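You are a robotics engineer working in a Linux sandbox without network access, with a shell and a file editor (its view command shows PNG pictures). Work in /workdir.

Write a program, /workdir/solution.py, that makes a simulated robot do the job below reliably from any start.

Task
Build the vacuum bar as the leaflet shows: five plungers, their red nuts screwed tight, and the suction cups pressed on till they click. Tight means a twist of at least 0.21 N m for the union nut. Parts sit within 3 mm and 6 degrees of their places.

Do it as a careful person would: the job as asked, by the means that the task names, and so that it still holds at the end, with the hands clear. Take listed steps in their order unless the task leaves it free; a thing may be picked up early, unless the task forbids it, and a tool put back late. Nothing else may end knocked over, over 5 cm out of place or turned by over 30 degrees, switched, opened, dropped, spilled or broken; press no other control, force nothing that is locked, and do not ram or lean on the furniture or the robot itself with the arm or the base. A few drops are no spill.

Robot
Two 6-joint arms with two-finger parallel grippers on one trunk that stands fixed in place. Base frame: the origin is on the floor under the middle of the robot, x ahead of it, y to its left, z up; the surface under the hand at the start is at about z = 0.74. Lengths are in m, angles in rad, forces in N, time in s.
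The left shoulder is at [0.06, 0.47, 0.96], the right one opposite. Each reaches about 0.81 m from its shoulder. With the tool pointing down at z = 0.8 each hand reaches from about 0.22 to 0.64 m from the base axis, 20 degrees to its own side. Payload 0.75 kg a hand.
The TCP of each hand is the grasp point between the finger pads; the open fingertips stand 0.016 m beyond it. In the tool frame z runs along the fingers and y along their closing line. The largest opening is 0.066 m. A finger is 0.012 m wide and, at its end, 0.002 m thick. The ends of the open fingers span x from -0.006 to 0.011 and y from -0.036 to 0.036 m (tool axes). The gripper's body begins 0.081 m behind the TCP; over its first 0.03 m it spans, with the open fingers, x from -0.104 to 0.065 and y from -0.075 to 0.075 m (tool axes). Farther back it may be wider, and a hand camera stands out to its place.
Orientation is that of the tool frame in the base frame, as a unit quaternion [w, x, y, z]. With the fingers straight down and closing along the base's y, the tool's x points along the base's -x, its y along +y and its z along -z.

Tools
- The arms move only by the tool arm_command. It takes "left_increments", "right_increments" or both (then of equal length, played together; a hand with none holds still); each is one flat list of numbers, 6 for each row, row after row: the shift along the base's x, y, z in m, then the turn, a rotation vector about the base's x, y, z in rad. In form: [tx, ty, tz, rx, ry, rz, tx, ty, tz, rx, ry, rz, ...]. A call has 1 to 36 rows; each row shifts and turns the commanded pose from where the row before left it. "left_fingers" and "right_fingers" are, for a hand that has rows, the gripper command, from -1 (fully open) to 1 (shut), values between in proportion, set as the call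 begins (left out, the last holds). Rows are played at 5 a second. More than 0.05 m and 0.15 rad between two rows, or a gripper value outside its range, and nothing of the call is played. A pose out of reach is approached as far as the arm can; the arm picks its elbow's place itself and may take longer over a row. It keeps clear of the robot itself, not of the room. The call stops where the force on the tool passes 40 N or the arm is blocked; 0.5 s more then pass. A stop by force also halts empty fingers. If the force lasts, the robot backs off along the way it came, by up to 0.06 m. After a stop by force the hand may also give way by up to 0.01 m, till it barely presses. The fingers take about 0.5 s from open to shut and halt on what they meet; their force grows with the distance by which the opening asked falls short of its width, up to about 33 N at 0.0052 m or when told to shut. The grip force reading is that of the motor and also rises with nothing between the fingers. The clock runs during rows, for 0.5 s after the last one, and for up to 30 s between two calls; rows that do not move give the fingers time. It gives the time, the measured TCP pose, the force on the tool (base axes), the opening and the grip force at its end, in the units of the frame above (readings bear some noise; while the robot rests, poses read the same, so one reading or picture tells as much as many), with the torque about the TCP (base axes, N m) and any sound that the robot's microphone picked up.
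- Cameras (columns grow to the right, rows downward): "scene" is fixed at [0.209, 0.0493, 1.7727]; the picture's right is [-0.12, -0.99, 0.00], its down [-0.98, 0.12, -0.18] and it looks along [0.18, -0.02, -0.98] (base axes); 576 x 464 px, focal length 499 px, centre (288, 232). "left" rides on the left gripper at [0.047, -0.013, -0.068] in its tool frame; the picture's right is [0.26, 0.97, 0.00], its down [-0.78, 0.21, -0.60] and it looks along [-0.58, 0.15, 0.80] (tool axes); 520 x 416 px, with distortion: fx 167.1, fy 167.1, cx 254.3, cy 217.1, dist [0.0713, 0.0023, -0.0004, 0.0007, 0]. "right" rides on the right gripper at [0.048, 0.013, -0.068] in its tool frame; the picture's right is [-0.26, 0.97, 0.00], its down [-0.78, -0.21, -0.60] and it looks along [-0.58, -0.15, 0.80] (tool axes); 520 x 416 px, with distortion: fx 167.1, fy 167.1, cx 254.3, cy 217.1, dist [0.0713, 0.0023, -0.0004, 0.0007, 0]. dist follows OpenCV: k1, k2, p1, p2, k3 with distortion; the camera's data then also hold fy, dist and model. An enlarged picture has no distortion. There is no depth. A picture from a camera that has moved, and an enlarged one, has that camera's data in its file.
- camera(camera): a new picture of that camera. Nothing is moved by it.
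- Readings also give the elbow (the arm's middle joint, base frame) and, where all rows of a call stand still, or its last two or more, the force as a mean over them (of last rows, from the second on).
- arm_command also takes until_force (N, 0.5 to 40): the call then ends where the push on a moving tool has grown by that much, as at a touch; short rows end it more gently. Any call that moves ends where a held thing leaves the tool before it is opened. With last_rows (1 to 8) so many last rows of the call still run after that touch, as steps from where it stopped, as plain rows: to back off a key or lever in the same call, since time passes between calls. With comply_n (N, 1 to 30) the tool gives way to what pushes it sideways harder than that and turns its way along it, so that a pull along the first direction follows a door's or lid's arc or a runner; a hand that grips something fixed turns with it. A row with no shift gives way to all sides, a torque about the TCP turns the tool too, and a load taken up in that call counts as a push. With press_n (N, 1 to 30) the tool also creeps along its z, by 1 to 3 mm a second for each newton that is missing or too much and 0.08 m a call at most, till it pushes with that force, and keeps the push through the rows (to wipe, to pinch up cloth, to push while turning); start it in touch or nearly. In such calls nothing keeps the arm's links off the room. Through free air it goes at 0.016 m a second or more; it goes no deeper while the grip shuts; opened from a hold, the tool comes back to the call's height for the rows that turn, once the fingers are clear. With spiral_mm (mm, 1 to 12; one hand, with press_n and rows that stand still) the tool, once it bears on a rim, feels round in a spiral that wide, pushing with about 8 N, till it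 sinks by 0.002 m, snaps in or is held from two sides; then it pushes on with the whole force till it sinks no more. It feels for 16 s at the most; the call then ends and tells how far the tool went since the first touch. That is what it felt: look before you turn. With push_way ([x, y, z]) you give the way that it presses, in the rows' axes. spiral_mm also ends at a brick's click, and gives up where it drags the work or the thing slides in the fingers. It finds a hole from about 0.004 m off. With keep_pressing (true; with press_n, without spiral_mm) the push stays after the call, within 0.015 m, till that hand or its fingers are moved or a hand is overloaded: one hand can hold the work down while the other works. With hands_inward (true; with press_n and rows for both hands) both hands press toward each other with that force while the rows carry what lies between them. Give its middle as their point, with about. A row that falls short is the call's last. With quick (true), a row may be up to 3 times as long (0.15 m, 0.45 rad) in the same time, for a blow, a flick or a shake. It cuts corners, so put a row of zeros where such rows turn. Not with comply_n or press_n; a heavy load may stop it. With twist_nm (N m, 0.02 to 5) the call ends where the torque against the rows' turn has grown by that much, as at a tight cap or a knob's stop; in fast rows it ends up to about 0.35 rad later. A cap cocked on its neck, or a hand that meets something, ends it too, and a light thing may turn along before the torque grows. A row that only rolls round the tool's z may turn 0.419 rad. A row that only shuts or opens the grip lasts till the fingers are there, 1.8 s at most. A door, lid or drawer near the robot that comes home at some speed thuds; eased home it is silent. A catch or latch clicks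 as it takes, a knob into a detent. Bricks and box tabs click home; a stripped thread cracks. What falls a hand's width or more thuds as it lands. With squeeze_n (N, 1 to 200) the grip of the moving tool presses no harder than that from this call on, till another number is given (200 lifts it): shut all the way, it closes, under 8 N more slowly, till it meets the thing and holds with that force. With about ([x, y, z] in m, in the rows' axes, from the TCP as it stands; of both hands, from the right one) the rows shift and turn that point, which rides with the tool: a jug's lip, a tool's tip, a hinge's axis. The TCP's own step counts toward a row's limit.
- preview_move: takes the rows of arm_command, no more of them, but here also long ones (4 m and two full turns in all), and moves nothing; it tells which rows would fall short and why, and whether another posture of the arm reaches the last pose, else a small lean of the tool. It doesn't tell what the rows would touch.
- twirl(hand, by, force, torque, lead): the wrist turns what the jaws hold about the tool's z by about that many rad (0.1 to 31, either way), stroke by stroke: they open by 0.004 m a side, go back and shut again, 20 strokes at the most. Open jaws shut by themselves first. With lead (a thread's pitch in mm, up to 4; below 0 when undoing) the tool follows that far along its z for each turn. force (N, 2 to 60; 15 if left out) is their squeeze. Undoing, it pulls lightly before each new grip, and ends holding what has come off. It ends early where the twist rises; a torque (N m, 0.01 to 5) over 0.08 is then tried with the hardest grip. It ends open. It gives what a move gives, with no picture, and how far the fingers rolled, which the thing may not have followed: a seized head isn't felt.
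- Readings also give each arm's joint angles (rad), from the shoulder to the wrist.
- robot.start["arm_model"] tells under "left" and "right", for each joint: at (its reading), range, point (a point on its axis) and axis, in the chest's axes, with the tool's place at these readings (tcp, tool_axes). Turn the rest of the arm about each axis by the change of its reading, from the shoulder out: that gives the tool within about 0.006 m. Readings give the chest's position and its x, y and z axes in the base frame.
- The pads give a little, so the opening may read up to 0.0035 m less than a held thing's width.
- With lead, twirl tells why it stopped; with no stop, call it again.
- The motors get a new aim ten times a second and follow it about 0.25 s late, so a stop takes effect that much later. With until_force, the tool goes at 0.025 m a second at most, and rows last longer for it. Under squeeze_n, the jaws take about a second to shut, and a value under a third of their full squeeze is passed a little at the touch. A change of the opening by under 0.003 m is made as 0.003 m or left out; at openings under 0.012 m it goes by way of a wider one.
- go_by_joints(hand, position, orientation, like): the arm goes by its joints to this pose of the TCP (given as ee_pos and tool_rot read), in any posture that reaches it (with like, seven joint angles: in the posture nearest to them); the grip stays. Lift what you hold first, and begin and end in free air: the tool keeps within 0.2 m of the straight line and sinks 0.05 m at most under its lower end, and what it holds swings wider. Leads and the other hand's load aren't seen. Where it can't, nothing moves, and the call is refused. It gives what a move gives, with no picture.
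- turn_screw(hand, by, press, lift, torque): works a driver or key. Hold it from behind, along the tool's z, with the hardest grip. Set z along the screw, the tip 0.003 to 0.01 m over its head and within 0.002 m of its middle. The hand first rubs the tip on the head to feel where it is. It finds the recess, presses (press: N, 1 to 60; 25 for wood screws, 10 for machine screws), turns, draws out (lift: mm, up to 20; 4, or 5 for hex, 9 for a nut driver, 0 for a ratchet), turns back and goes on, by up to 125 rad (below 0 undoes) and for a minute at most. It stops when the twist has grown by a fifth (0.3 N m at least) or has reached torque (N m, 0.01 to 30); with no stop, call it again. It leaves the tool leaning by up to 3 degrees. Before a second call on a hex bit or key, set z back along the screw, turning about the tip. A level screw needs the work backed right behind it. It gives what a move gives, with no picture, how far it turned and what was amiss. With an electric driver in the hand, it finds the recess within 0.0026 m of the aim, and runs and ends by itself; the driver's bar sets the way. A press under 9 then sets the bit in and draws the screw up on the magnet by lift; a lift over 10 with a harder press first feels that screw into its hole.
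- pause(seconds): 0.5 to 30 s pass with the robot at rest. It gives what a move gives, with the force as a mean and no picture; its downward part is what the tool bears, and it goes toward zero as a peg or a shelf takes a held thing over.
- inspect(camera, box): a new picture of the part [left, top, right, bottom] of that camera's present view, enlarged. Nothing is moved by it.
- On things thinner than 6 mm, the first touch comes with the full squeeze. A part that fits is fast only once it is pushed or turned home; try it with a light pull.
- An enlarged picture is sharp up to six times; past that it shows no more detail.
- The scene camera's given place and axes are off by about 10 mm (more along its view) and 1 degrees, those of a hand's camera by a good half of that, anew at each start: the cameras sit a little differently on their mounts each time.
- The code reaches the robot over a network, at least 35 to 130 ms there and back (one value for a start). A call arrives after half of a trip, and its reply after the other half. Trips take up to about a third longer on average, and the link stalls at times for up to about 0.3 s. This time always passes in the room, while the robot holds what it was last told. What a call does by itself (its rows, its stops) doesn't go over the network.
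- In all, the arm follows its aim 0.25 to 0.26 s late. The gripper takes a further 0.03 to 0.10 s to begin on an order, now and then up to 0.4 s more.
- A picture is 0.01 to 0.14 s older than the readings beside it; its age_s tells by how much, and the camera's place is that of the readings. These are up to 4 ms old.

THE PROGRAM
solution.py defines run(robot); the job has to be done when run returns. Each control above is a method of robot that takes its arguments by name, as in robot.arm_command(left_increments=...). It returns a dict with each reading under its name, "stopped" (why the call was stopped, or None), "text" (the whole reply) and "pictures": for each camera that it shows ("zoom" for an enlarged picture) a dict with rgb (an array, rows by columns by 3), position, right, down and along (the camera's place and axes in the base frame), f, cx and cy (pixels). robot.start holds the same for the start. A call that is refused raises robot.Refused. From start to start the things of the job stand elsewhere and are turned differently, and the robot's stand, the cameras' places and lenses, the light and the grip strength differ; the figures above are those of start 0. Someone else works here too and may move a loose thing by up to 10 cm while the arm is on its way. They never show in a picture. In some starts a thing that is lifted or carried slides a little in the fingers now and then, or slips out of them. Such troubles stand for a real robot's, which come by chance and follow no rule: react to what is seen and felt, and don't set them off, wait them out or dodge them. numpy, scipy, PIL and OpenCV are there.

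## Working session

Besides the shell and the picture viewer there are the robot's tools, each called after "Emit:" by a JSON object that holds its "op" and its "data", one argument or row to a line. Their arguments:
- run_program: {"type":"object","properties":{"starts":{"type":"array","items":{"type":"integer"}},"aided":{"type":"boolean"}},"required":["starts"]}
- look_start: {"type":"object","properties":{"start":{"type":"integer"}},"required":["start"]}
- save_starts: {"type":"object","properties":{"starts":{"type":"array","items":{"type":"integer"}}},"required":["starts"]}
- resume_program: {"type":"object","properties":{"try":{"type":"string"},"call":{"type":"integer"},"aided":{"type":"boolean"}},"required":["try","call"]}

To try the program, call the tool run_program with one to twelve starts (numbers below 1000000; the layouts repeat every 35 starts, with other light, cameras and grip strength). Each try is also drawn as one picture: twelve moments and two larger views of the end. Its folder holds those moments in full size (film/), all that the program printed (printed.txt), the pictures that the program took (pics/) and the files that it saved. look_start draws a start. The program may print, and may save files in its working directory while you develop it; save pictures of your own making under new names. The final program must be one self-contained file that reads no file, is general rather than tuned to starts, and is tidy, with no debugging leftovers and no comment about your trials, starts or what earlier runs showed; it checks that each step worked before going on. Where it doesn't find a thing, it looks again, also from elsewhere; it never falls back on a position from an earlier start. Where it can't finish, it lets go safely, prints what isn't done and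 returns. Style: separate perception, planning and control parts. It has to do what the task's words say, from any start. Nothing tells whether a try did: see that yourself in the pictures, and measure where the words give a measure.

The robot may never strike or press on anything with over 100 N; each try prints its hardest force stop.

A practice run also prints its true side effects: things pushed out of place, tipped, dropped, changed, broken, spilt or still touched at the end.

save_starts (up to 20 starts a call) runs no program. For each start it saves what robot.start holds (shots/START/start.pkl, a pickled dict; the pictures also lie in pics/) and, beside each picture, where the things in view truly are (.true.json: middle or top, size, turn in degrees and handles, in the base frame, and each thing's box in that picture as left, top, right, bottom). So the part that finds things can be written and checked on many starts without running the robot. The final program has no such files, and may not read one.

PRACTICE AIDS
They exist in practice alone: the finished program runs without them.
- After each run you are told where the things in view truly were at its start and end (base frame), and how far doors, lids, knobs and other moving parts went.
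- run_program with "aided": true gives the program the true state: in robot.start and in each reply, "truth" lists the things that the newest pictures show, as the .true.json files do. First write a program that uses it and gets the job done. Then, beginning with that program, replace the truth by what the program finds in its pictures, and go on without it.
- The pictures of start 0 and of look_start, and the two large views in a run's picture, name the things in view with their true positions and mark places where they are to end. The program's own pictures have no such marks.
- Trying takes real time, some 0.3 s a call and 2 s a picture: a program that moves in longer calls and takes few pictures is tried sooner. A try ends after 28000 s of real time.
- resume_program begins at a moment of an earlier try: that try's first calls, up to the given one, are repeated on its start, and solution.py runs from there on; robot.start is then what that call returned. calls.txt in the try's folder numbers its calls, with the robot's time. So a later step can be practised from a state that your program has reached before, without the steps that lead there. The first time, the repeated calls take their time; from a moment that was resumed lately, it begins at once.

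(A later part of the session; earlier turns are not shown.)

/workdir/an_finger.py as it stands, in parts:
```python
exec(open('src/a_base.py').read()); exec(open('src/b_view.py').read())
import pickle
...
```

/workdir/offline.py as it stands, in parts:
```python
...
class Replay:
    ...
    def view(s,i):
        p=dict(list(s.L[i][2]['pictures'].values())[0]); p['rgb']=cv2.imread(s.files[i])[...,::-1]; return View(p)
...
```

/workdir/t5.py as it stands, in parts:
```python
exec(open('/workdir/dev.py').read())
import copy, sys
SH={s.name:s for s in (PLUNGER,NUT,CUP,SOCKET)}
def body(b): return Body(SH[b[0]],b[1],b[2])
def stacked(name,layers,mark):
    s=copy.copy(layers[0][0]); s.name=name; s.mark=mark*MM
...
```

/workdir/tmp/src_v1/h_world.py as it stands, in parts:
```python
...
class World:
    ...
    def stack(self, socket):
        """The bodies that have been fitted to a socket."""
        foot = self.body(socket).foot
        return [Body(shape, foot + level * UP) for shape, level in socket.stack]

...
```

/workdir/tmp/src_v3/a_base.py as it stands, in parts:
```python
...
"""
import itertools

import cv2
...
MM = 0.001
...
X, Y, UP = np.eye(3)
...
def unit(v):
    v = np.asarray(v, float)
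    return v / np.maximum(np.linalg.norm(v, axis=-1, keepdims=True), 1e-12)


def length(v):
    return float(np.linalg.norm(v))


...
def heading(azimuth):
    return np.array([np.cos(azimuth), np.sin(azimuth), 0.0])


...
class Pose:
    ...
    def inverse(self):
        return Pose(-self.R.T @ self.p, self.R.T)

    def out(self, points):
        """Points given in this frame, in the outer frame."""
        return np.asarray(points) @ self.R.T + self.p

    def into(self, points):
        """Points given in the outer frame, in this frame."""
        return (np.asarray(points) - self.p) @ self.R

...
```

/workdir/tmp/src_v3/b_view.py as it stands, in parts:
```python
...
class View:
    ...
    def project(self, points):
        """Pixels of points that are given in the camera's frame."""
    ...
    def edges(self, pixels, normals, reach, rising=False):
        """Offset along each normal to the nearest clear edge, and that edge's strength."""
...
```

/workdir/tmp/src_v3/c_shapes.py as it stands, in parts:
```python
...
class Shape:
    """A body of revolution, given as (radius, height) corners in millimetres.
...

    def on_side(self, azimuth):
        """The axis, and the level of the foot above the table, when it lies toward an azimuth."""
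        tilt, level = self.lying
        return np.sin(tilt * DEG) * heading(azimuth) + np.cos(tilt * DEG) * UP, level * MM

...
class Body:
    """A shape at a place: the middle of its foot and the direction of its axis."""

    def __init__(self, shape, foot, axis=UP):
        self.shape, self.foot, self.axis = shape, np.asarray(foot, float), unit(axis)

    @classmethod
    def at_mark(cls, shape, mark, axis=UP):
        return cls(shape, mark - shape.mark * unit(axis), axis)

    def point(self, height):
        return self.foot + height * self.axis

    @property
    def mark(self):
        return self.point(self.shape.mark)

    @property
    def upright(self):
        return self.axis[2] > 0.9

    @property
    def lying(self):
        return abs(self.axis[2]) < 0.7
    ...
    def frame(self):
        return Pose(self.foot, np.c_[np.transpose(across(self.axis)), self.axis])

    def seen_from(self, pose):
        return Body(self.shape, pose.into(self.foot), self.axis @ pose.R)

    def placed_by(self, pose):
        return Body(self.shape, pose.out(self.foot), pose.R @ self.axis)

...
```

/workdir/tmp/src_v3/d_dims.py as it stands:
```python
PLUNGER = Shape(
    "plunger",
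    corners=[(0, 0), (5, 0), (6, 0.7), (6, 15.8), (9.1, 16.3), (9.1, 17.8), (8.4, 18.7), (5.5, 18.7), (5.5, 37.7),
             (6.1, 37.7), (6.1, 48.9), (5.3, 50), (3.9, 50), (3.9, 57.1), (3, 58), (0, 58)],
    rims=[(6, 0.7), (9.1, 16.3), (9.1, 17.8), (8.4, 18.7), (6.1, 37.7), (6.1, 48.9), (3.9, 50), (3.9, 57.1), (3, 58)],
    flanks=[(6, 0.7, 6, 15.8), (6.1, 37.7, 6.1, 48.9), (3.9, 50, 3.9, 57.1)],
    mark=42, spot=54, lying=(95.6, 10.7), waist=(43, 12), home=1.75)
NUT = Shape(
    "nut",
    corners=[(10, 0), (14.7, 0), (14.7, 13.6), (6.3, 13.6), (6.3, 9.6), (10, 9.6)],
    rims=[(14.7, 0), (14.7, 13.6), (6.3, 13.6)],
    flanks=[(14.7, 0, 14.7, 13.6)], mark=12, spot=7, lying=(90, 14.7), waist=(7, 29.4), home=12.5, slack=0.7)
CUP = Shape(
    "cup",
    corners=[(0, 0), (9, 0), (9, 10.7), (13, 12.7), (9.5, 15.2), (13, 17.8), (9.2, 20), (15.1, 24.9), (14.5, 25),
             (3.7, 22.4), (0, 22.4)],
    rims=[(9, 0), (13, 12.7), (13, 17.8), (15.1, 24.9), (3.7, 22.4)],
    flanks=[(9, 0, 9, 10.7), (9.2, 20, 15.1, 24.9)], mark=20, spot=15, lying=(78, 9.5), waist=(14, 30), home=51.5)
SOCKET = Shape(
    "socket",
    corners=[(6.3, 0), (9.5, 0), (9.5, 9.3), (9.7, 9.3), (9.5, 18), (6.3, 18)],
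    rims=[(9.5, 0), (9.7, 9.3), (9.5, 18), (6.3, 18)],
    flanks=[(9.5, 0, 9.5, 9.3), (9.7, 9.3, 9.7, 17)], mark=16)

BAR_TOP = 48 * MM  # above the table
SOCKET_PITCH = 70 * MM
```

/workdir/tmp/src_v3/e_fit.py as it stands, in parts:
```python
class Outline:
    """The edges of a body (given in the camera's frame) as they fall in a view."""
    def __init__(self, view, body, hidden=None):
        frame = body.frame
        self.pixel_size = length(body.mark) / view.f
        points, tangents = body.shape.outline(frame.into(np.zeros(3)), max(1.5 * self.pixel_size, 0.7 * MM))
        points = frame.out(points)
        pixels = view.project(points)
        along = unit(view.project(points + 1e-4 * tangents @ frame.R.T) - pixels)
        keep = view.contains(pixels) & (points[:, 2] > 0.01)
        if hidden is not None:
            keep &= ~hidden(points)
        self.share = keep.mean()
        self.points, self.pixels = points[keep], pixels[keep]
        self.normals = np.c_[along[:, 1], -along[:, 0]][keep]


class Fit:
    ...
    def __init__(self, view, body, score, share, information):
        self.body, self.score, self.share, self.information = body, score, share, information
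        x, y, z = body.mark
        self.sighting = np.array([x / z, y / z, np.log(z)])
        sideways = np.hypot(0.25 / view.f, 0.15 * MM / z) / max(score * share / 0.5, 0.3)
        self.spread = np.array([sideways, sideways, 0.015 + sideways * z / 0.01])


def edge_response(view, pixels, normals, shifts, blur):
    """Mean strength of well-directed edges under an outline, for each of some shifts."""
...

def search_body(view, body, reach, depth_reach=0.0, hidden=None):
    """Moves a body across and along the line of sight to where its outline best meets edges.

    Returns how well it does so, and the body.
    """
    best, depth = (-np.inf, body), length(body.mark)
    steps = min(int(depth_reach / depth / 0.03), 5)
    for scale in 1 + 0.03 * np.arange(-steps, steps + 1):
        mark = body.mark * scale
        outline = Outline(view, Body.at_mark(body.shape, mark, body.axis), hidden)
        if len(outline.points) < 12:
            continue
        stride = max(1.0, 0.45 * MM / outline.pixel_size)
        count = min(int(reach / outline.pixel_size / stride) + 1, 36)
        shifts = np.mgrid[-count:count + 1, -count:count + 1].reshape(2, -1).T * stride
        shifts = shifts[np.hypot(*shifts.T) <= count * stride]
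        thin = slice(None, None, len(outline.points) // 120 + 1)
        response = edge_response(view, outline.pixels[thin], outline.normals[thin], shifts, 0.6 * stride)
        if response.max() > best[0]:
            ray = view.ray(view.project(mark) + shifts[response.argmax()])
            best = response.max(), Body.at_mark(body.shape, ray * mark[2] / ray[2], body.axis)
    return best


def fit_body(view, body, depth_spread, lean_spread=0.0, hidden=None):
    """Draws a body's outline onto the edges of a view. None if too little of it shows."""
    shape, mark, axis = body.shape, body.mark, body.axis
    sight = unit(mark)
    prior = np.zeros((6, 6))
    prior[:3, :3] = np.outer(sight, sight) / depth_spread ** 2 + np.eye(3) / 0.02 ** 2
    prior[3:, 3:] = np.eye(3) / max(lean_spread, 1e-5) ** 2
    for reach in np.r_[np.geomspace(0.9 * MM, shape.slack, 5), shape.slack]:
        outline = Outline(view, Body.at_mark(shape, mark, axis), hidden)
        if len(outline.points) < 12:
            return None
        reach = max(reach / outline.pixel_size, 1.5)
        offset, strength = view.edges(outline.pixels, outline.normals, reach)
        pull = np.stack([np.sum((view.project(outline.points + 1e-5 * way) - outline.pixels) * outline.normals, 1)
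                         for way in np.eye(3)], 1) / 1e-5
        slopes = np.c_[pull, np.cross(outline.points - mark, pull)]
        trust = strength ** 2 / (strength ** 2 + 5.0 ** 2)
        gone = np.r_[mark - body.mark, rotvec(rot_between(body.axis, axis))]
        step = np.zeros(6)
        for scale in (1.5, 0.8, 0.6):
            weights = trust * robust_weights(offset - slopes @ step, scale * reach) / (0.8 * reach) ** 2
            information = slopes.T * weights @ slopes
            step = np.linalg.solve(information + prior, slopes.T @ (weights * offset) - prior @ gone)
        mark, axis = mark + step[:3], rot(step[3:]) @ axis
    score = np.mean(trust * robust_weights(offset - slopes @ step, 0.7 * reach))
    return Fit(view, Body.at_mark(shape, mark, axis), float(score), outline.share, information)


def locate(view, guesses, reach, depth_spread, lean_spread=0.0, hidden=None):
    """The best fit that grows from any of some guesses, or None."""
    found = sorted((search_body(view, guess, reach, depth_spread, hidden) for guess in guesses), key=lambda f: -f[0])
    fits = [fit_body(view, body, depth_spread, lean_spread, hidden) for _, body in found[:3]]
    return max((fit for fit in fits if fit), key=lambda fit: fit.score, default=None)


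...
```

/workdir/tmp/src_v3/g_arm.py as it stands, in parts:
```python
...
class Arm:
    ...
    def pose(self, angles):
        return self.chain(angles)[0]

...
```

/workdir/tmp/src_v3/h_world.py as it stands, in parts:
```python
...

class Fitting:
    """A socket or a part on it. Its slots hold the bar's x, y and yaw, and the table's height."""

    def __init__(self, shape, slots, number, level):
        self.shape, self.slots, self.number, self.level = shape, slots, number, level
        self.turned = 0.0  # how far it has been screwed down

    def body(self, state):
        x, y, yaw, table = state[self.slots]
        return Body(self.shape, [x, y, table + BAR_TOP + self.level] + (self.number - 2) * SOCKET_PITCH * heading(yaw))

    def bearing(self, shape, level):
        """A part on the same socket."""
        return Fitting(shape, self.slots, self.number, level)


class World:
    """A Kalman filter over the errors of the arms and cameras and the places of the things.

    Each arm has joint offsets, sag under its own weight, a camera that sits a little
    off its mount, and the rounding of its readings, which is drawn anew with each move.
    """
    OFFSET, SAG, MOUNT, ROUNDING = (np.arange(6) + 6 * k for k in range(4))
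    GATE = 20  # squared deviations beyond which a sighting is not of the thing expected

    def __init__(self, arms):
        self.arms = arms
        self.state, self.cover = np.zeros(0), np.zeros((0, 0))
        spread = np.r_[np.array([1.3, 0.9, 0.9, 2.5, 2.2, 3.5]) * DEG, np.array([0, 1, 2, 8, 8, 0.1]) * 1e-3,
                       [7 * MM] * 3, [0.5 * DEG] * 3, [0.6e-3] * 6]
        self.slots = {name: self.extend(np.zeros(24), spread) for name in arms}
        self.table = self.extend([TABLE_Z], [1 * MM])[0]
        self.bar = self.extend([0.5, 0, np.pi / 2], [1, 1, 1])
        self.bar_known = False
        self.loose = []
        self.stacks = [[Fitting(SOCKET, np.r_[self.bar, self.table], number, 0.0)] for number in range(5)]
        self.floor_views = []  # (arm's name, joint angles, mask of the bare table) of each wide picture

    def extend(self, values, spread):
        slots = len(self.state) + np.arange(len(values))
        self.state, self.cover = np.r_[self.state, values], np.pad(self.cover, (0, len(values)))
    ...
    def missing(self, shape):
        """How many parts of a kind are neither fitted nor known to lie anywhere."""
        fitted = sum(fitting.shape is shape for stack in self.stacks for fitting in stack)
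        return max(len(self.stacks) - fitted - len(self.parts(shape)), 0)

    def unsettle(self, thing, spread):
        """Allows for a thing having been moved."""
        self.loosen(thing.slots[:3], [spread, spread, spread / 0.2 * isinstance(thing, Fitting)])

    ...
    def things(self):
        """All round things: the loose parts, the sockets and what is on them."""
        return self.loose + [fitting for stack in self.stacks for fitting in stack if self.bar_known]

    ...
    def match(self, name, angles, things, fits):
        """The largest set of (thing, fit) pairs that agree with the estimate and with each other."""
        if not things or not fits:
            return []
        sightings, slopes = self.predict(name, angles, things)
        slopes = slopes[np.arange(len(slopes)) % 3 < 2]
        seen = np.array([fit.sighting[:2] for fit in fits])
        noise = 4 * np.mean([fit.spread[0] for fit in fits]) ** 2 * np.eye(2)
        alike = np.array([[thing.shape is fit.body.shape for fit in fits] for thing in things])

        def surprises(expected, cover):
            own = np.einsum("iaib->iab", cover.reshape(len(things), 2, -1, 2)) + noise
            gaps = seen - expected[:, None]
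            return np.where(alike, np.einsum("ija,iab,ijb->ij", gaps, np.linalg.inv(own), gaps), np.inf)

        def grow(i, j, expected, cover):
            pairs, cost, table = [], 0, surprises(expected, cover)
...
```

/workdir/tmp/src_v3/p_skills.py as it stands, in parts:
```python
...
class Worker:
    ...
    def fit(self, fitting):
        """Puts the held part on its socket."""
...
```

```bash
cd /workdir && for r in 4 9 3; do echo == $r; awk '/strokes\(/{print ""; print $0} /tighten\(/{t=1} /CHECKPOINT/{t=0} t && /gap 2[6-9]|gap 3[01]/{match($0,/T -?[0-9.]+/); s=substr($0,RSTART+2,RLENGTH-2); match($0,/ n[0-9]+/); n=substr($0,RSTART+2,RLENGTH-2); match($0,/gap [0-9.]+/); g=substr($0,RSTART+4,RLENGTH-4); if ($0 ~ /squeeze/) printf "\n   G "; printf "%s(%s%s) ", s, n, ($0 ~ /torque grew/ ? "!" : "")}' runs/016_start$r/out.txt | cut -c1-220 | head -42; done
```

```text
== 4

[226]  .strokes(Fit(nut,3,16.8)) -> (left,Body(nut,[4.3 0.0 18.3],[-14.8 -0.0 -55.3]),arr(31,)) 

   G -0.03(3) -0.00(20) 
   G -0.01(3) 0.01(20) 
   G 0.02(3) -0.11(20) 
   G -0.01(3) -0.12(20) 
   G -0.02(3) -0.13(20) 
   G -0.01(3) -0.01(20) 
   G 0.01(3) -0.13(20) 
   G 0.04(3) -0.04(3) -0.04(3) -0.10(3) -0.05(3) 0.11(3) 0.39(3) 0.48(1) 
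[335]  .strokes(Fit(nut,0,15.5)) -> (right,Body(nut,[0.8 0.0 18.5],[-0.0 -0.0 -57.3]),arr(67,)) 

   G -0.05(3) 0.03(15) 
   G 0.05(3) 0.04(15) 
   G 0.04(3) 0.05(15) 
   G 0.05(3) 0.06(3) 0.08(1) 0.26(1) 0.27(1) 0.41(1) 0.45(1) 
[436]  .strokes(Fit(nut,4,15.1)) -> (left,Body(nut,[0.8 0.0 18.5],[-0.0 -0.0 -57.3]),arr(68,)) 

   G 0.03(3) 0.01(15) 
   G 0.01(3) 0.04(15) 
   G -0.02(3) 0.07(15) 
   G -0.01(3) 0.04(3) 0.08(1) 0.09(1) 0.35(1) 0.42(1) 
[503]  .strokes(Fit(nut,1,16.1)) -> (right,Body(nut,[0.8 0.0 18.5],[-0.0 -0.0 -57.3]),arr(67,)) 

   G -0.02(3) 0.02(15) 
   G 0.04(3) 0.04(15) 
   G -0.02(3) -0.01(15) 
   G -0.00(3) 0.08(3) 0.06(1) 0.19(1) 0.24(1) 0.35(1) 0.42(1) 
[570]  .strokes(Fit(nut,2,16.1)) -> (right,Body(nut,[5.5 0.0 17.8],[-24.2 -0.0 -51.9]),arr(26,)) 

   G -0.07(3) 0.18(17) 
   G -0.01(3) 0.17(17) 
   G -0.12(3) 0.01(17) 
   G 0.03(3) 0.07(17) 
   G 0.04(3) 0.17(17) 
   G 0.00(3) 0.08(17) 
   G -0.02(3) 0.19(17) 
   G 0.05(3) 0.13(17) 
   G 0.07(3) -0.04(8) 0.04(3) 0.12(3) 0.39(3) 0.54(1) 
== 9

[307]  .strokes(Fit(nut,0,16.2)) -> (right,Body(nut,[7.0 0.0 16.9],[-36.8 -0.0 -43.9]),arr(21,)) 

   G 0.11(3) 0.13(13) 
   G 0.06(3) 0.07(13) 
   G 0.02(3) 0.09(13) 
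   G -0.02(3) 0.23(13) 
   G 0.03(3) 0.01(13) 
   G 0.04(3) 0.09(13) 
   G -0.04(3) 0.09(13) 
   G 0.01(3) -0.10(13) 
   G 0.03(3) 0.29(13) 
   G -0.03(3) 0.26(13) 
   G -0.06(3) -0.12(8) 0.36(3) 0.20(1) 0.41(1) 0.31(1) 0.09(1) 0.03(1) 0.33(2) 
[417]  .strokes(Fit(nut,0,12.5)) -> (right,Body(nut,[6.5 0.0 17.2],[-32.9 -0.0 -46.9]),arr(21,)) 

[423]  .strokes(Fit(nut,0,12.5)) -> (right,Body(nut,[6.5 0.0 17.2],[-32.9 -0.0 -46.9]),arr(21,)) 

[429]  .strokes(Fit(nut,0,12.5)) -> (right,Body(nut,[6.5 0.0 17.2],[-32.9 -0.0 -46.9]),arr(21,)) 

[435]  .strokes(Fit(nut,0,12.5)) -> (right,Body(nut,[6.5 0.0 17.2],[-32.9 -0.0 -46.9]),arr(21,)) 

[441]  .strokes(Fit(nut,0,12.5)) -> (right,Body(nut,[6.5 0.0 17.2],[-32.9 -0.0 -46.9]),arr(21,)) 

[447]  .strokes(Fit(nut,0,12.5)) -> (right,Body(nut,[6.5 0.0 17.2],[-32.9 -0.0 -46.9]),arr(21,)) 

[453]  .strokes(Fit(nut,0,12.5)) -> (right,Body(nut,[6.5 0.0 17.2],[-32.9 -0.0 -46.9]),arr(21,)) 

[459]  .strokes(Fit(nut,0,12.5)) -> (right,Body(nut,[6.5 0.0 17.2],[-32.9 -0.0 -46.9]),arr(21,)) 

[465]  .strokes(Fit(nut,0,12.5)) -> (right,Body(nut,[6.5 0.0 17.2],[-32.9 -0.0 -46.9]),arr(21,)) 

[471]  .strokes(Fit(nut,0,12.5)) -> (right,Body(nut,[6.5 0.0 17.2],[-32.9 -0.0 -46.9]),arr(21,)) 

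[477]  .strokes(Fit(nut,0,12.5)) -> (right,Body(nut,[6.5 0.0 17.2],[-32.9 -0.0 -46.9]),arr(21,)) 

[483]  .strokes(Fit(nut,0,12.5)) -> (right,Body(nut,[6.5 0.0 17.2],[-32.9 -0.0 -46.9]),arr(21,)) 

[489]  .strokes(Fit(nut,0,12.5)) -> (right,Body(nut,[6.5 0.0 17.2],[-32.9 -0.0 -46.9]),arr(21,)) 

[495]  .strokes(Fit(nut,0,12.5)) -> (right,Body(nut,[6.5 0.0 17.2],[-32.9 -0.0 -46.9]),arr(21,)) 

== 3

[354]  .strokes(Fit(nut,0,16.0)) -> (right,Body(nut,[7.4 0.0 16.4],[-40.5 -0.0 -40.5]),arr(14,)) 

   G -0.09(3) -0.08(9) 
   G -0.10(3) -0.13(9) 
   G 0.10(3) -0.12(9) 
   G -0.02(3) -0.20(9) 
   G 0.09(3) -0.12(9) 
   G 0.04(3) -0.07(9) 
   G 0.09(3) -0.13(9) 
   G 0.11(3) -0.11(9) 
   G 0.09(3) -0.10(9) 
   G -0.01(3) -0.22(9) 
   G 0.03(3) -0.18(9) 
   G 0.06(3) -0.20(9) 
   G 0.06(3) -0.11(9) 
   G -0.04(3) -0.19(9) 
   G -0.07(3) -0.24(9) 
   G 0.09(3) 0.06(9!) 
   G 0.11(3) -0.07(3) 0.23(3) 0.27(1) 0.27(1) 0.11(1) -0.11(1) 0.14(2) 
   G 0.09(3) 0.03(3) 0.13(3) -0.10(3) -0.06(2) 
[525]  .strokes(Fit(nut,0,12.5)) -> (right,Body(nut,[7.0 0.0 16.9],[-36.8 -0.0 -43.9]),arr(14,)) 

[531]  .strokes(Fit(nut,0,12.5)) -> (right,Body(nut,[7.0 0.0 16.9],[-36.8 -0.0 -43.9]),arr(14,)) 

[537]  .strokes(Fit(nut,0,12.5)) -> (right,Body(nut,[7.0 0.0 16.9],[-36.8 -0.0 -43.9]),arr(14,)) 

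   G 0.05(3) -0.04(6) 
[546]  .strokes(Fit(nut,0,36.2)) -> (right,Body(nut,[7.0 0.0 16.9],[-36.8 -0.0 -43.9]),arr(14,)) 

[552]  .strokes(Fit(nut,0,36.2)) -> (right,Body(nut,[7.0 0.0 16.9],[-36.8 -0.0 -43.9]),arr(14,)) 

[558]  .strokes(Fit(nut,0,36.2)) -> (right,Body(nut,[7.0 0.0 16.9],[-36.8 -0.0 -43.9]),arr(14,)) 

[564]  .strokes(Fit(nut,0,36.2)) -> (right,Body(nut,[7.0 0.0 16.9],[-36.8 -0.0 -43.9]),arr(14,)) 

[570]  .strokes(Fit(nut,0,36.2)) -> (right,Body(nut,[7.0 0.0 16.9],[-36.8 -0.0 -43.9]),arr(14,)) 

[576]  .strokes(Fit(nut,0,36.2)) -> (right,Body(nut,[7.0 0.0 16.9],[-36.8 -0.0 -43.9]),arr(14,)) 

[582]  .strokes(Fit(nut,0,36.2)) -> (right,Body(nut,[7.0 0.0 16.9],[-36.8 -0.0 -43.9]),arr(14,)) 
```

```bash
cd /workdir && awk -F'[][]' '$2>=496 && $2<=523' runs/016_start3/out.txt | sed 's/  */ /g; s/{.*//' | cut -c1-150; echo; awk -F'[][]' '$2>=396 && $2<=413' runs/016_start9/out.txt | sed 's/  */ /g; s/{.*//' | cut -c1-150
```

```text
[496] . r t679 n3 p [570.2 5.7 805.1] az 165 F [-7.8 -3.4 2.5] T 0.11 gap 29.2 lag [3.7 -0.1 0.1] 
[497] . r t680 n3 p [572.4 7.0 805.7] az 148 F [16.2 10.7 -5.7] T -0.07 gap 28.1 lag [3.7 -0.1 0.1] 
[498] . r t681 n3 p [573.1 5.9 806.4] az 131 F [12.0 10.4 -4.2] T 0.23 gap 28.6 lag [3.7 -0.1 0.1] 
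[499] . r t682 n1 p [571.7 5.5 806.1] az 127 F [6.8 7.1 -5.6] T 0.27 gap 28.9 lag [3.7 -0.1 0.1] 
[500] . r t683 n1 p [568.8 4.7 806.0] az 123 F [-4.6 -8.0 -2.5] T 0.27 gap 29.0 lag [3.7 -0.1 0.1] 
[501] . r t684 n1 p [567.1 4.3 806.8] az 119 F [-9.6 -11.4 -2.1] T 0.11 gap 29.2 lag [3.7 -0.1 0.1] 
[502] . r t685 n1 p [566.8 4.1 805.9] az 114 F [-8.7 -11.5 -2.5] T -0.11 gap 29.0 lag [3.7 -0.1 0.1] 
[503] . r t686 n2 p [571.7 3.4 805.7] az 100 F [-9.5 -12.8 5.5] T 0.14 gap 27.8 lag [3.7 -0.1 0.1] 
[504] . r t687 n3 p [568.9 6.4 803.4] az 100 F [-5.3 -7.4 1.6] T -0.03 gap 42.8 lag [3.7 -0.1 0.1] 
[505] . r t688 n1 p [571.3 6.7 815.4] az 99 F [9.9 13.7 -5.4] T 0.11 gap 42.8 lag [3.7 -0.1 0.1] 
[506] . r t691 n9 p [575.5 5.2 832.8] az 164 F [-12.0 -7.9 2.4] T 0.07 gap 42.8 lag [3.7 -0.1 0.1] 
[506] r.check_seat(Fit(nut,0,12.5))
[507] sight Fit(plunger,0,1.8) True 0.51/0.64 rel [-9.7 0.7 -43.4] chg [-5.0 0.2 0.1]
[507] r.seat_of(Fit(nut,0,12.5),0.0125,0.0445) -> (0.0105,9.482e-09) 0.52/0.87
[507] check_seat -> (0.0105,9.482e-09) 
[508] . r t692 n4 p [565.5 7.4 808.5] az 165 F [2.2 1.3 2.7] T 0.08 gap 42.8 lag [3.7 -0.1 0.1] 
[509] . r t693 n1 p [566.4 3.2 808.0] az 165 F [9.3 5.7 -4.9] T -0.06 gap 42.8 lag [3.4 -1.2 -0.9] 
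[510] . r t694 n1 p [565.6 4.1 804.5] az 165 F [-5.3 -4.0 2.4] T 0.03 gap 42.8 lag [3.4 -1.2 -0.9] 
[511] . r t695 n1 p [565.2 5.4 809.1] az 165 F [15.1 8.9 -4.8] T -0.05 gap 42.8 lag [3.4 -1.2 -0.9] 
[512] . r t696 n1 p [565.3 2.9 803.3] az 165 F [-12.5 -8.8 1.4] T 0.01 gap 42.8 lag [3.4 -1.2 -0.9] 
[513] . r t697 n3 p [564.2 3.5 802.7] az 165 F [-13.7 -8.8 3.8] T 0.09 gap 28.4 lag [4.9 0.1 1.8] 
[514] . r t699 n3 p [566.7 6.3 802.4] az 148 F [14.3 9.3 -7.4] T 0.03 gap 28.6 lag [4.9 0.1 1.8] 
[515] . r t700 n3 p [566.5 6.2 801.7] az 131 F [10.6 10.6 -7.5] T 0.13 gap 27.8 lag [4.9 0.1 1.8] 
[516] . r t701 n3 p [565.5 4.0 802.5] az 113 F [-6.8 -7.9 0.0] T -0.10 gap 27.2 lag [4.9 0.1 1.8] 
[517] . r t702 n2 p [567.3 1.7 802.2] az 100 F [-11.5 -15.0 4.9] T -0.06 gap 26.2 lag [4.9 0.1 1.8] 
[518] . r t704 n3 p [565.9 6.7 804.8] az 100 F [-8.5 -12.0 2.7] T 0.02 gap 42.1 lag [4.9 0.1 1.8] 
[519] . r t705 n1 p [567.1 7.7 813.3] az 100 F [9.3 10.4 -5.5] T 0.03 gap 42.1 lag [4.9 0.1 1.8] 
[520] . r t707 n9 p [570.9 6.1 833.2] az 165 F [-11.0 -8.3 2.7] T 0.07 gap 42.1 lag [4.9 0.1 1.8] 
[520] r.check_seat(Fit(nut,0,12.5))
[521] sight Fit(plunger,0,1.8) False 0.24/0.48 rel [-4.8 -0.4 -43.9] chg [0.0 0.0 0.0]
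[521] r.seat_of(Fit(nut,0,12.5),0.0125,0.0445) -> None 0.37/0.85
[522] . r t708 n2 p [573.6 6.3 859.1] az 165 F [0.3 -0.3 -4.7] T 0.01 gap 42.1 lag [4.9 0.1 1.8] 
[523] sight Fit(plunger,0,1.8) False 0.17/0.47 rel [-7.5 -0.6 -69.8] chg [0.0 0.0 0.0]
[523] r.seat_of(Fit(nut,0,12.5),0.0125,0.0445) -> None 0.27/0.83

[396] . r t517 n2 p [551.7 -36.3 809.9] az -180 F [2.5 1.3 3.2] T 0.08 gap 42.8 lag [1.2 2.0 -1.9] 
[397] . r t518 n1 p [549.4 -36.1 813.0] az -180 F [17.4 10.2 -3.7] T -0.02 gap 42.8 lag [-0.1 3.4 -3.3] 
[398] . r t519 n1 p [547.0 -36.4 803.2] az -180 F [-13.4 -8.8 1.4] T 0.02 gap 42.8 lag [-0.1 3.4 -3.3] 
[399] . r t520 n1 p [549.0 -35.5 816.5] az 180 F [14.3 8.0 -4.0] T 0.01 gap 42.8 lag [1.4 3.1 -0.1] 
[400] . r t521 n2 p [548.5 -36.2 806.3] az 180 F [-12.6 -7.3 2.7] T 0.04 gap 42.8 lag [1.4 3.1 -0.1] 
[401] . r t522 n3 p [548.4 -35.9 806.5] az 180 F [-11.4 -7.3 2.9] T -0.06 gap 29.3 lag [2.0 3.0 1.0] 
[402] . r t525 n8 p [552.2 -35.5 806.1] az 126 F [7.8 6.9 -3.2] T -0.12 gap 28.1 lag [2.0 3.0 1.0] 
[403] . r t526 n3 p [543.7 -36.5 812.3] az 110 F [-7.1 -8.7 -3.6] T 0.36 gap 28.1 lag [2.0 3.0 1.0] 
[404] . r t527 n1 p [545.7 -38.7 806.5] az 105 F [-11.8 -14.1 4.2] T 0.20 gap 28.2 lag [2.0 3.0 1.0] 
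[405] . r t528 n1 p [546.0 -37.9 805.7] az 102 F [-12.4 -15.1 3.5] T 0.41 gap 28.5 lag [2.0 3.0 1.0] 
[406] . r t529 n1 p [542.9 -38.7 807.8] az 98 F [-8.6 -11.1 -6.0] T 0.31 gap 28.6 lag [2.0 3.0 1.0] 
[407] . r t529 n1 p [544.3 -37.4 812.4] az 93 F [-9.9 -13.5 -4.2] T 0.09 gap 28.3 lag [2.0 3.0 1.0] 
[408] . r t530 n1 p [546.7 -39.9 806.4] az 88 F [-11.2 -14.6 3.2] T 0.03 gap 27.8 lag [2.0 3.0 1.0] 
[409] . r t531 n2 p [549.5 -41.9 806.0] az 81 F [-14.3 -18.8 2.6] T 0.33 gap 27.1 lag [2.0 3.0 1.0] 
[410] . r t532 n3 p [548.4 -35.6 809.5] az 80 F [-9.8 -13.4 1.9] T 0.10 gap 42.1 lag [2.0 3.0 1.0] 
[411] . r t533 n1 p [550.8 -35.2 817.5] az 80 F [9.6 12.5 -5.0] T 0.01 gap 42.0 lag [2.0 3.0 1.0] 
[412] . r t536 n13 p [545.1 -30.2 820.7] az 180 F [-13.6 -6.9 1.4] T -0.01 gap 42.1 lag [2.0 3.0 1.0] 
[412] r.check_seat(Fit(nut,0,12.5))
[413] sight Fit(plunger,0,1.8) False 0.31/0.45 rel [4.0 -5.5 -30.5] chg [0.0 0.0 0.0]
[413] r.seat_of(Fit(nut,0,12.5),0.0125,0.0445) -> None 0.42/0.77
```

```bash
cd /workdir
python3 - <<'EOF'
import re
def sub(path, old, new, count=1):
    s = open(path).read()
    assert s.count(old) >= 1, (path, old)
    open(path, 'w').write(s.replace(old, new, count))

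# ---- a_base
sub('src/a_base.py', 'import itertools\n', 'import copy\nimport functools\nimport itertools\n')

# ---- c_shapes
p = 'src/c_shapes.py'
sub(p, '''    def on_side(self, azimuth):''', '''    @functools.lru_cache(maxsize=64)
    def carrying(self, layers):
        """This shape with some (shape, level) layers on it, as one that shows the edges of those."""
        whole, (top, level) = copy.copy(self), layers[-1]
        whole.name, whole.mark = f"fitted {top.name}", level + top.mark
        whole.rims = np.vstack([shape.rims + [0, level] for shape, level in layers])
        whole.flanks = np.vstack([shape.flanks + [0, level, 0, level] for shape, level in layers])
        whole.radius, whole.height = whole.rims.max(0)
        whole.slack = max(shape.slack for shape, _ in layers)
        whole.solid = np.zeros((int(whole.height / self.CELL) + 40, int(whole.radius / self.CELL) + 40), bool)
        for shape, level in ((self, 0), *layers):
            rows, columns = shape.solid.shape
            whole.solid[int(level / self.CELL):][:rows, :columns] |= shape.solid
        return whole

    def on_side(self, azimuth):''')
sub(p, '''    """A shape at a place: the middle of its foot and the direction of its axis."""

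    def __init__(self, shape, foot, axis=UP):
        self.shape, self.foot, self.axis = shape, np.asarray(foot, float), unit(axis)

    @classmethod
    def at_mark(cls, shape, mark, axis=UP):
        return cls(shape, mark - shape.mark * unit(axis), axis)
''', '''    """A shape at a place: the middle of its foot and the direction of its axis.

    A soft body may be pressed flat: `squash` points along the pressure and is the share that it has lost.
    """

    def __init__(self, shape, foot, axis=UP, squash=(0, 0, 0)):
        self.shape, self.foot, self.axis = shape, np.asarray(foot, float), unit(axis)
        self.squash = np.asarray(squash, float)

    def moved(self, mark, axis):
        return Body(self.shape, mark - self.shape.mark * unit(axis), axis, self.squash)

    def squashed(self, squash):
        return Body(self.shape, self.foot, self.axis, squash)
''')
sub(p, "return Body(self.shape, pose.into(self.foot), self.axis @ pose.R)", "return self.placed_by(pose.inverse())")
sub(p, "return Body(self.shape, pose.out(self.foot), pose.R @ self.axis)", "return Body(self.shape, pose.out(self.foot), pose.R @ self.axis, pose.R @ self.squash)")

# ---- d_dims
open('src/d_dims.py', 'w').write('''PLUNGER = Shape(
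    "plunger",
    corners=[(0, 0), (5, 0), (5.95, 0.7), (5.95, 15.8), (9, 16.3), (9, 17.8), (8.3, 18.7), (5.45, 18.7), (5.45, 37.5),
             (6, 37.5), (6, 48.7), (5.2, 49.8), (3.85, 49.8), (3.85, 56.9), (3, 57.8), (0, 57.8)],
    rims=[(5.95, 0.7), (9, 16.3), (9, 17.8), (8.3, 18.7), (6, 37.5), (6, 48.7), (3.85, 49.8), (3.85, 56.9), (3, 57.8)],
    flanks=[(5.95, 0.7, 5.95, 15.8), (6, 37.5, 6, 48.7), (3.85, 49.8, 3.85, 56.9)],
    mark=42, spot=54, lying=(95.6, 10.6), waist=(43, 12), home=1.9)
NUT = Shape(
    "nut",
    corners=[(10, 0), (14.8, 0), (14.8, 13.7), (6.35, 13.7), (6.35, 9.7), (10, 9.7)],
    rims=[(14.8, 0), (14.8, 13.7), (6.35, 13.7)],
    flanks=[(14.8, 0, 14.8, 13.7)], mark=12, spot=7, lying=(90, 14.7), waist=(7, 29.4), home=12, slack=0.7)
CUP = Shape(
    "cup",
    corners=[(0, 0), (8.9, 0), (8.9, 10.6), (12.85, 12.6), (9.4, 15.1), (12.85, 17.6), (9.1, 19.8), (14.95, 24.7),
             (14.3, 24.8), (3.7, 22.2), (0, 22.2)],
    rims=[(8.9, 0), (12.85, 12.6), (12.85, 17.6), (14.95, 24.7), (3.7, 22.2)],
    flanks=[(8.9, 0, 8.9, 10.6), (9.1, 19.8, 14.95, 24.7)], mark=20, spot=15, lying=(78, 9.5), waist=(14, 30),
    home=51.5)
SOCKET = Shape(
    "socket",
    corners=[(6.35, 0), (9.6, 0), (9.6, 9.3), (9.8, 9.3), (9.6, 18), (6.35, 18)],
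    rims=[(9.6, 0), (9.8, 9.3), (9.6, 18), (6.35, 18)],
    flanks=[(9.6, 0, 9.6, 9.3), (9.8, 9.3, 9.8, 17)], mark=16)
ORDER = (PLUNGER, NUT, CUP)  # as they go on a socket

BAR_TOP = 48 * MM  # above the table
SOCKET_PITCH = 70 * MM


''')

# ---- e_fit
p = 'src/e_fit.py'
sub(p, '''        points = frame.out(points)
        pixels = view.project(points)
        along = unit(view.project(points + 1e-4 * tangents @ frame.R.T) - pixels)
''', '''        axes = (np.eye(3) - np.outer(body.squash, unit(body.squash))) @ frame.R
        points = frame.p + points @ axes.T
        pixels = view.project(points)
        along = unit(view.project(points + 1e-4 * tangents @ axes.T) - pixels)
''')
sub(p, '''        self.body, self.score, self.share, self.information = body, score, share, information
''', '''        self.body, self.score, self.share = body, score, share
''')
sub(p, '''        self.spread = np.array([sideways, sideways, 0.015 + sideways * z / 0.01])
''', '''        depth = np.sqrt(body.mark @ np.linalg.inv(information[:3, :3] + np.eye(3)) @ body.mark) / (body.mark @ body.mark)
        self.spread = np.array([sideways, sideways, np.hypot(0.006, 3 * depth)])
''')
s = open(p).read()
a, b = s.index('def search_body'), s.index('def fit_body')
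s = s[:a] + '''def search_body(view, body, reach, hidden=None):
    """Moves a body across the line of sight to where its outline best meets edges.

    Returns how well it does so, and the body.
    """
    outline = Outline(view, body, hidden)
    if len(outline.points) < 12:
        return -np.inf, body
    stride = max(1.0, 0.45 * MM / outline.pixel_size)
    count = min(int(reach / outline.pixel_size / stride) + 1, 36)
    shifts = np.mgrid[-count:count + 1, -count:count + 1].reshape(2, -1).T * stride
    shifts = shifts[np.hypot(*shifts.T) <= count * stride]
    thin = slice(None, None, len(outline.points) // 120 + 1)
    response = edge_response(view, outline.pixels[thin], outline.normals[thin], shifts, 0.6 * stride)
    ray = view.ray(view.project(body.mark) + shifts[response.argmax()])
    return response.max(), body.moved(ray * body.mark[2] / ray[2], body.axis)


''' + s[b:]
s = s.replace('Body.at_mark(shape, mark, axis)', 'body.moved(mark, axis)')
s = s.replace('''    found = sorted((search_body(view, guess, reach, depth_spread, hidden) for guess in guesses), key=lambda f: -f[0])
''', '''    steps = min(round(depth_spread / length(guesses[0].mark) / 0.03), 5)
    guesses = [guess.moved(guess.mark * (1 + 0.03 * step), guess.axis)
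               for guess in guesses for step in range(-steps, steps + 1)]
    found = sorted((search_body(view, guess, reach, hidden) for guess in guesses), key=lambda pair: -pair[0])
''')
open(p, 'w').write(s)

# ---- h_world
p = 'src/h_world.py'
s = open(p).read()
a, b = s.index('class Fitting:'), s.index('class World:')
s = s[:a] + '''class Fitting:
    """A part on a socket, its foot at some level above the bar."""

    def __init__(self, shape, stack, level):
        self.shape, self.stack, self.level, self.slots = shape, stack, level, stack.slots
        self.turned = 0.0  # how far it has been screwed down
        self.fast = False  # whether it is known to be home for good

    def body(self, state):
        return Body(self.shape, self.stack.foot(state) + self.level * UP)


class Stack:
    """A socket with all that is on it. Its slots hold the bar's x, y and yaw, and the table's height."""

    def __init__(self, slots, number):
        self.slots, self.number, self.parts = slots, number, []

    @property
    def shape(self):
        layers = tuple((part.shape, round(part.level, 4)) for part in self.parts)
        return SOCKET.carrying(layers) if layers else SOCKET

    @property
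    def wanted(self):
        """The kind of part that goes on next, or None."""
        return (*ORDER, None)[len(self.parts)]

    def foot(self, state):
        x, y, yaw, table = state[self.slots]
        return [x, y, table + BAR_TOP] + (self.number - 2) * SOCKET_PITCH * heading(yaw)

    def body(self, state):
        return Body(self.shape, self.foot(state))

    def bearing(self, shape, level=None):
        """A part as it would sit on this socket: at a level, or else home."""
        return Fitting(shape, self, shape.home if level is None else level)


''' + s[b:]
s = s.replace('''        self.bar_known = False
''', '''        self.bar_known = self.bar_sure = False
''')
s = s.replace('[[Fitting(SOCKET, np.r_[self.bar, self.table], number, 0.0)] for number in range(5)]', '[Stack(np.r_[self.bar, self.table], number) for number in range(5)]')
s = s.replace('fitting.shape is shape for stack in self.stacks for fitting in stack)', 'fitting.shape is shape for stack in self.stacks for fitting in stack.parts)')
s = s.replace('spread / 0.2 * isinstance(thing, Fitting)', 'spread / 0.2 * (thing not in self.loose)')
s = s.replace('''        """All round things: the loose parts, the sockets and what is on them."""
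        return self.loose + [fitting for stack in self.stacks for fitting in stack if self.bar_known]''', '''        """All round things: the loose parts and the stacks."""
        return self.loose + self.stacks * self.bar_known''')
s = s.replace('thing.shape is fit.body.shape', 'thing.shape.name == fit.body.shape.name')
open(p, 'w').write(s)
EOF
grep -n "at_mark\|stacks\|\.bearing\|\.number" src/i_eye.py src/k_plan.py
```

```text
src/i_eye.py:73:        state, tops = world.state.copy(), [stack[-1] for stack in world.stacks]
src/i_eye.py:94:        sockets = [stack[0] for stack in world.stacks if world.bar_known and len(stack) == 1]
src/i_eye.py:140:        self.tell([(self.world.add_part(Body.at_mark(shape, mark, axis), 0.05), fit)])
src/i_eye.py:182:        below = self.world.stacks[fitting.number][0 if fitting.shape is PLUNGER else 1]
src/i_eye.py:183:        places = [fitting.bearing(fitting.shape, level) for level in np.arange(lowest, highest + 4 * MM, 4 * MM)]
src/i_eye.py:190:        camera, socket = self.hand.camera, self.world.body(fitting.bearing(SOCKET, 0.0))
src/k_plan.py:210:        stack = self.world.stacks[target.number]
src/k_plan.py:247:    def next_move(self, shape, stacks):
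src/k_plan.py:250:        fittings = [stack[0].bearing(shape, shape.home) for stack in stacks]
src/k_plan.py:274:        fittings = [stack[0].bearing(shape, shape.home) for stack in world.stacks for shape in (PLUNGER, NUT, CUP)]
src/k_plan.py:291:        stack = self.world.stacks[nut.number]
src/k_plan.py:292:        body, obstacles = self.world.body(nut.bearing(NUT, NUT.home)), self.obstacles(stack)
```

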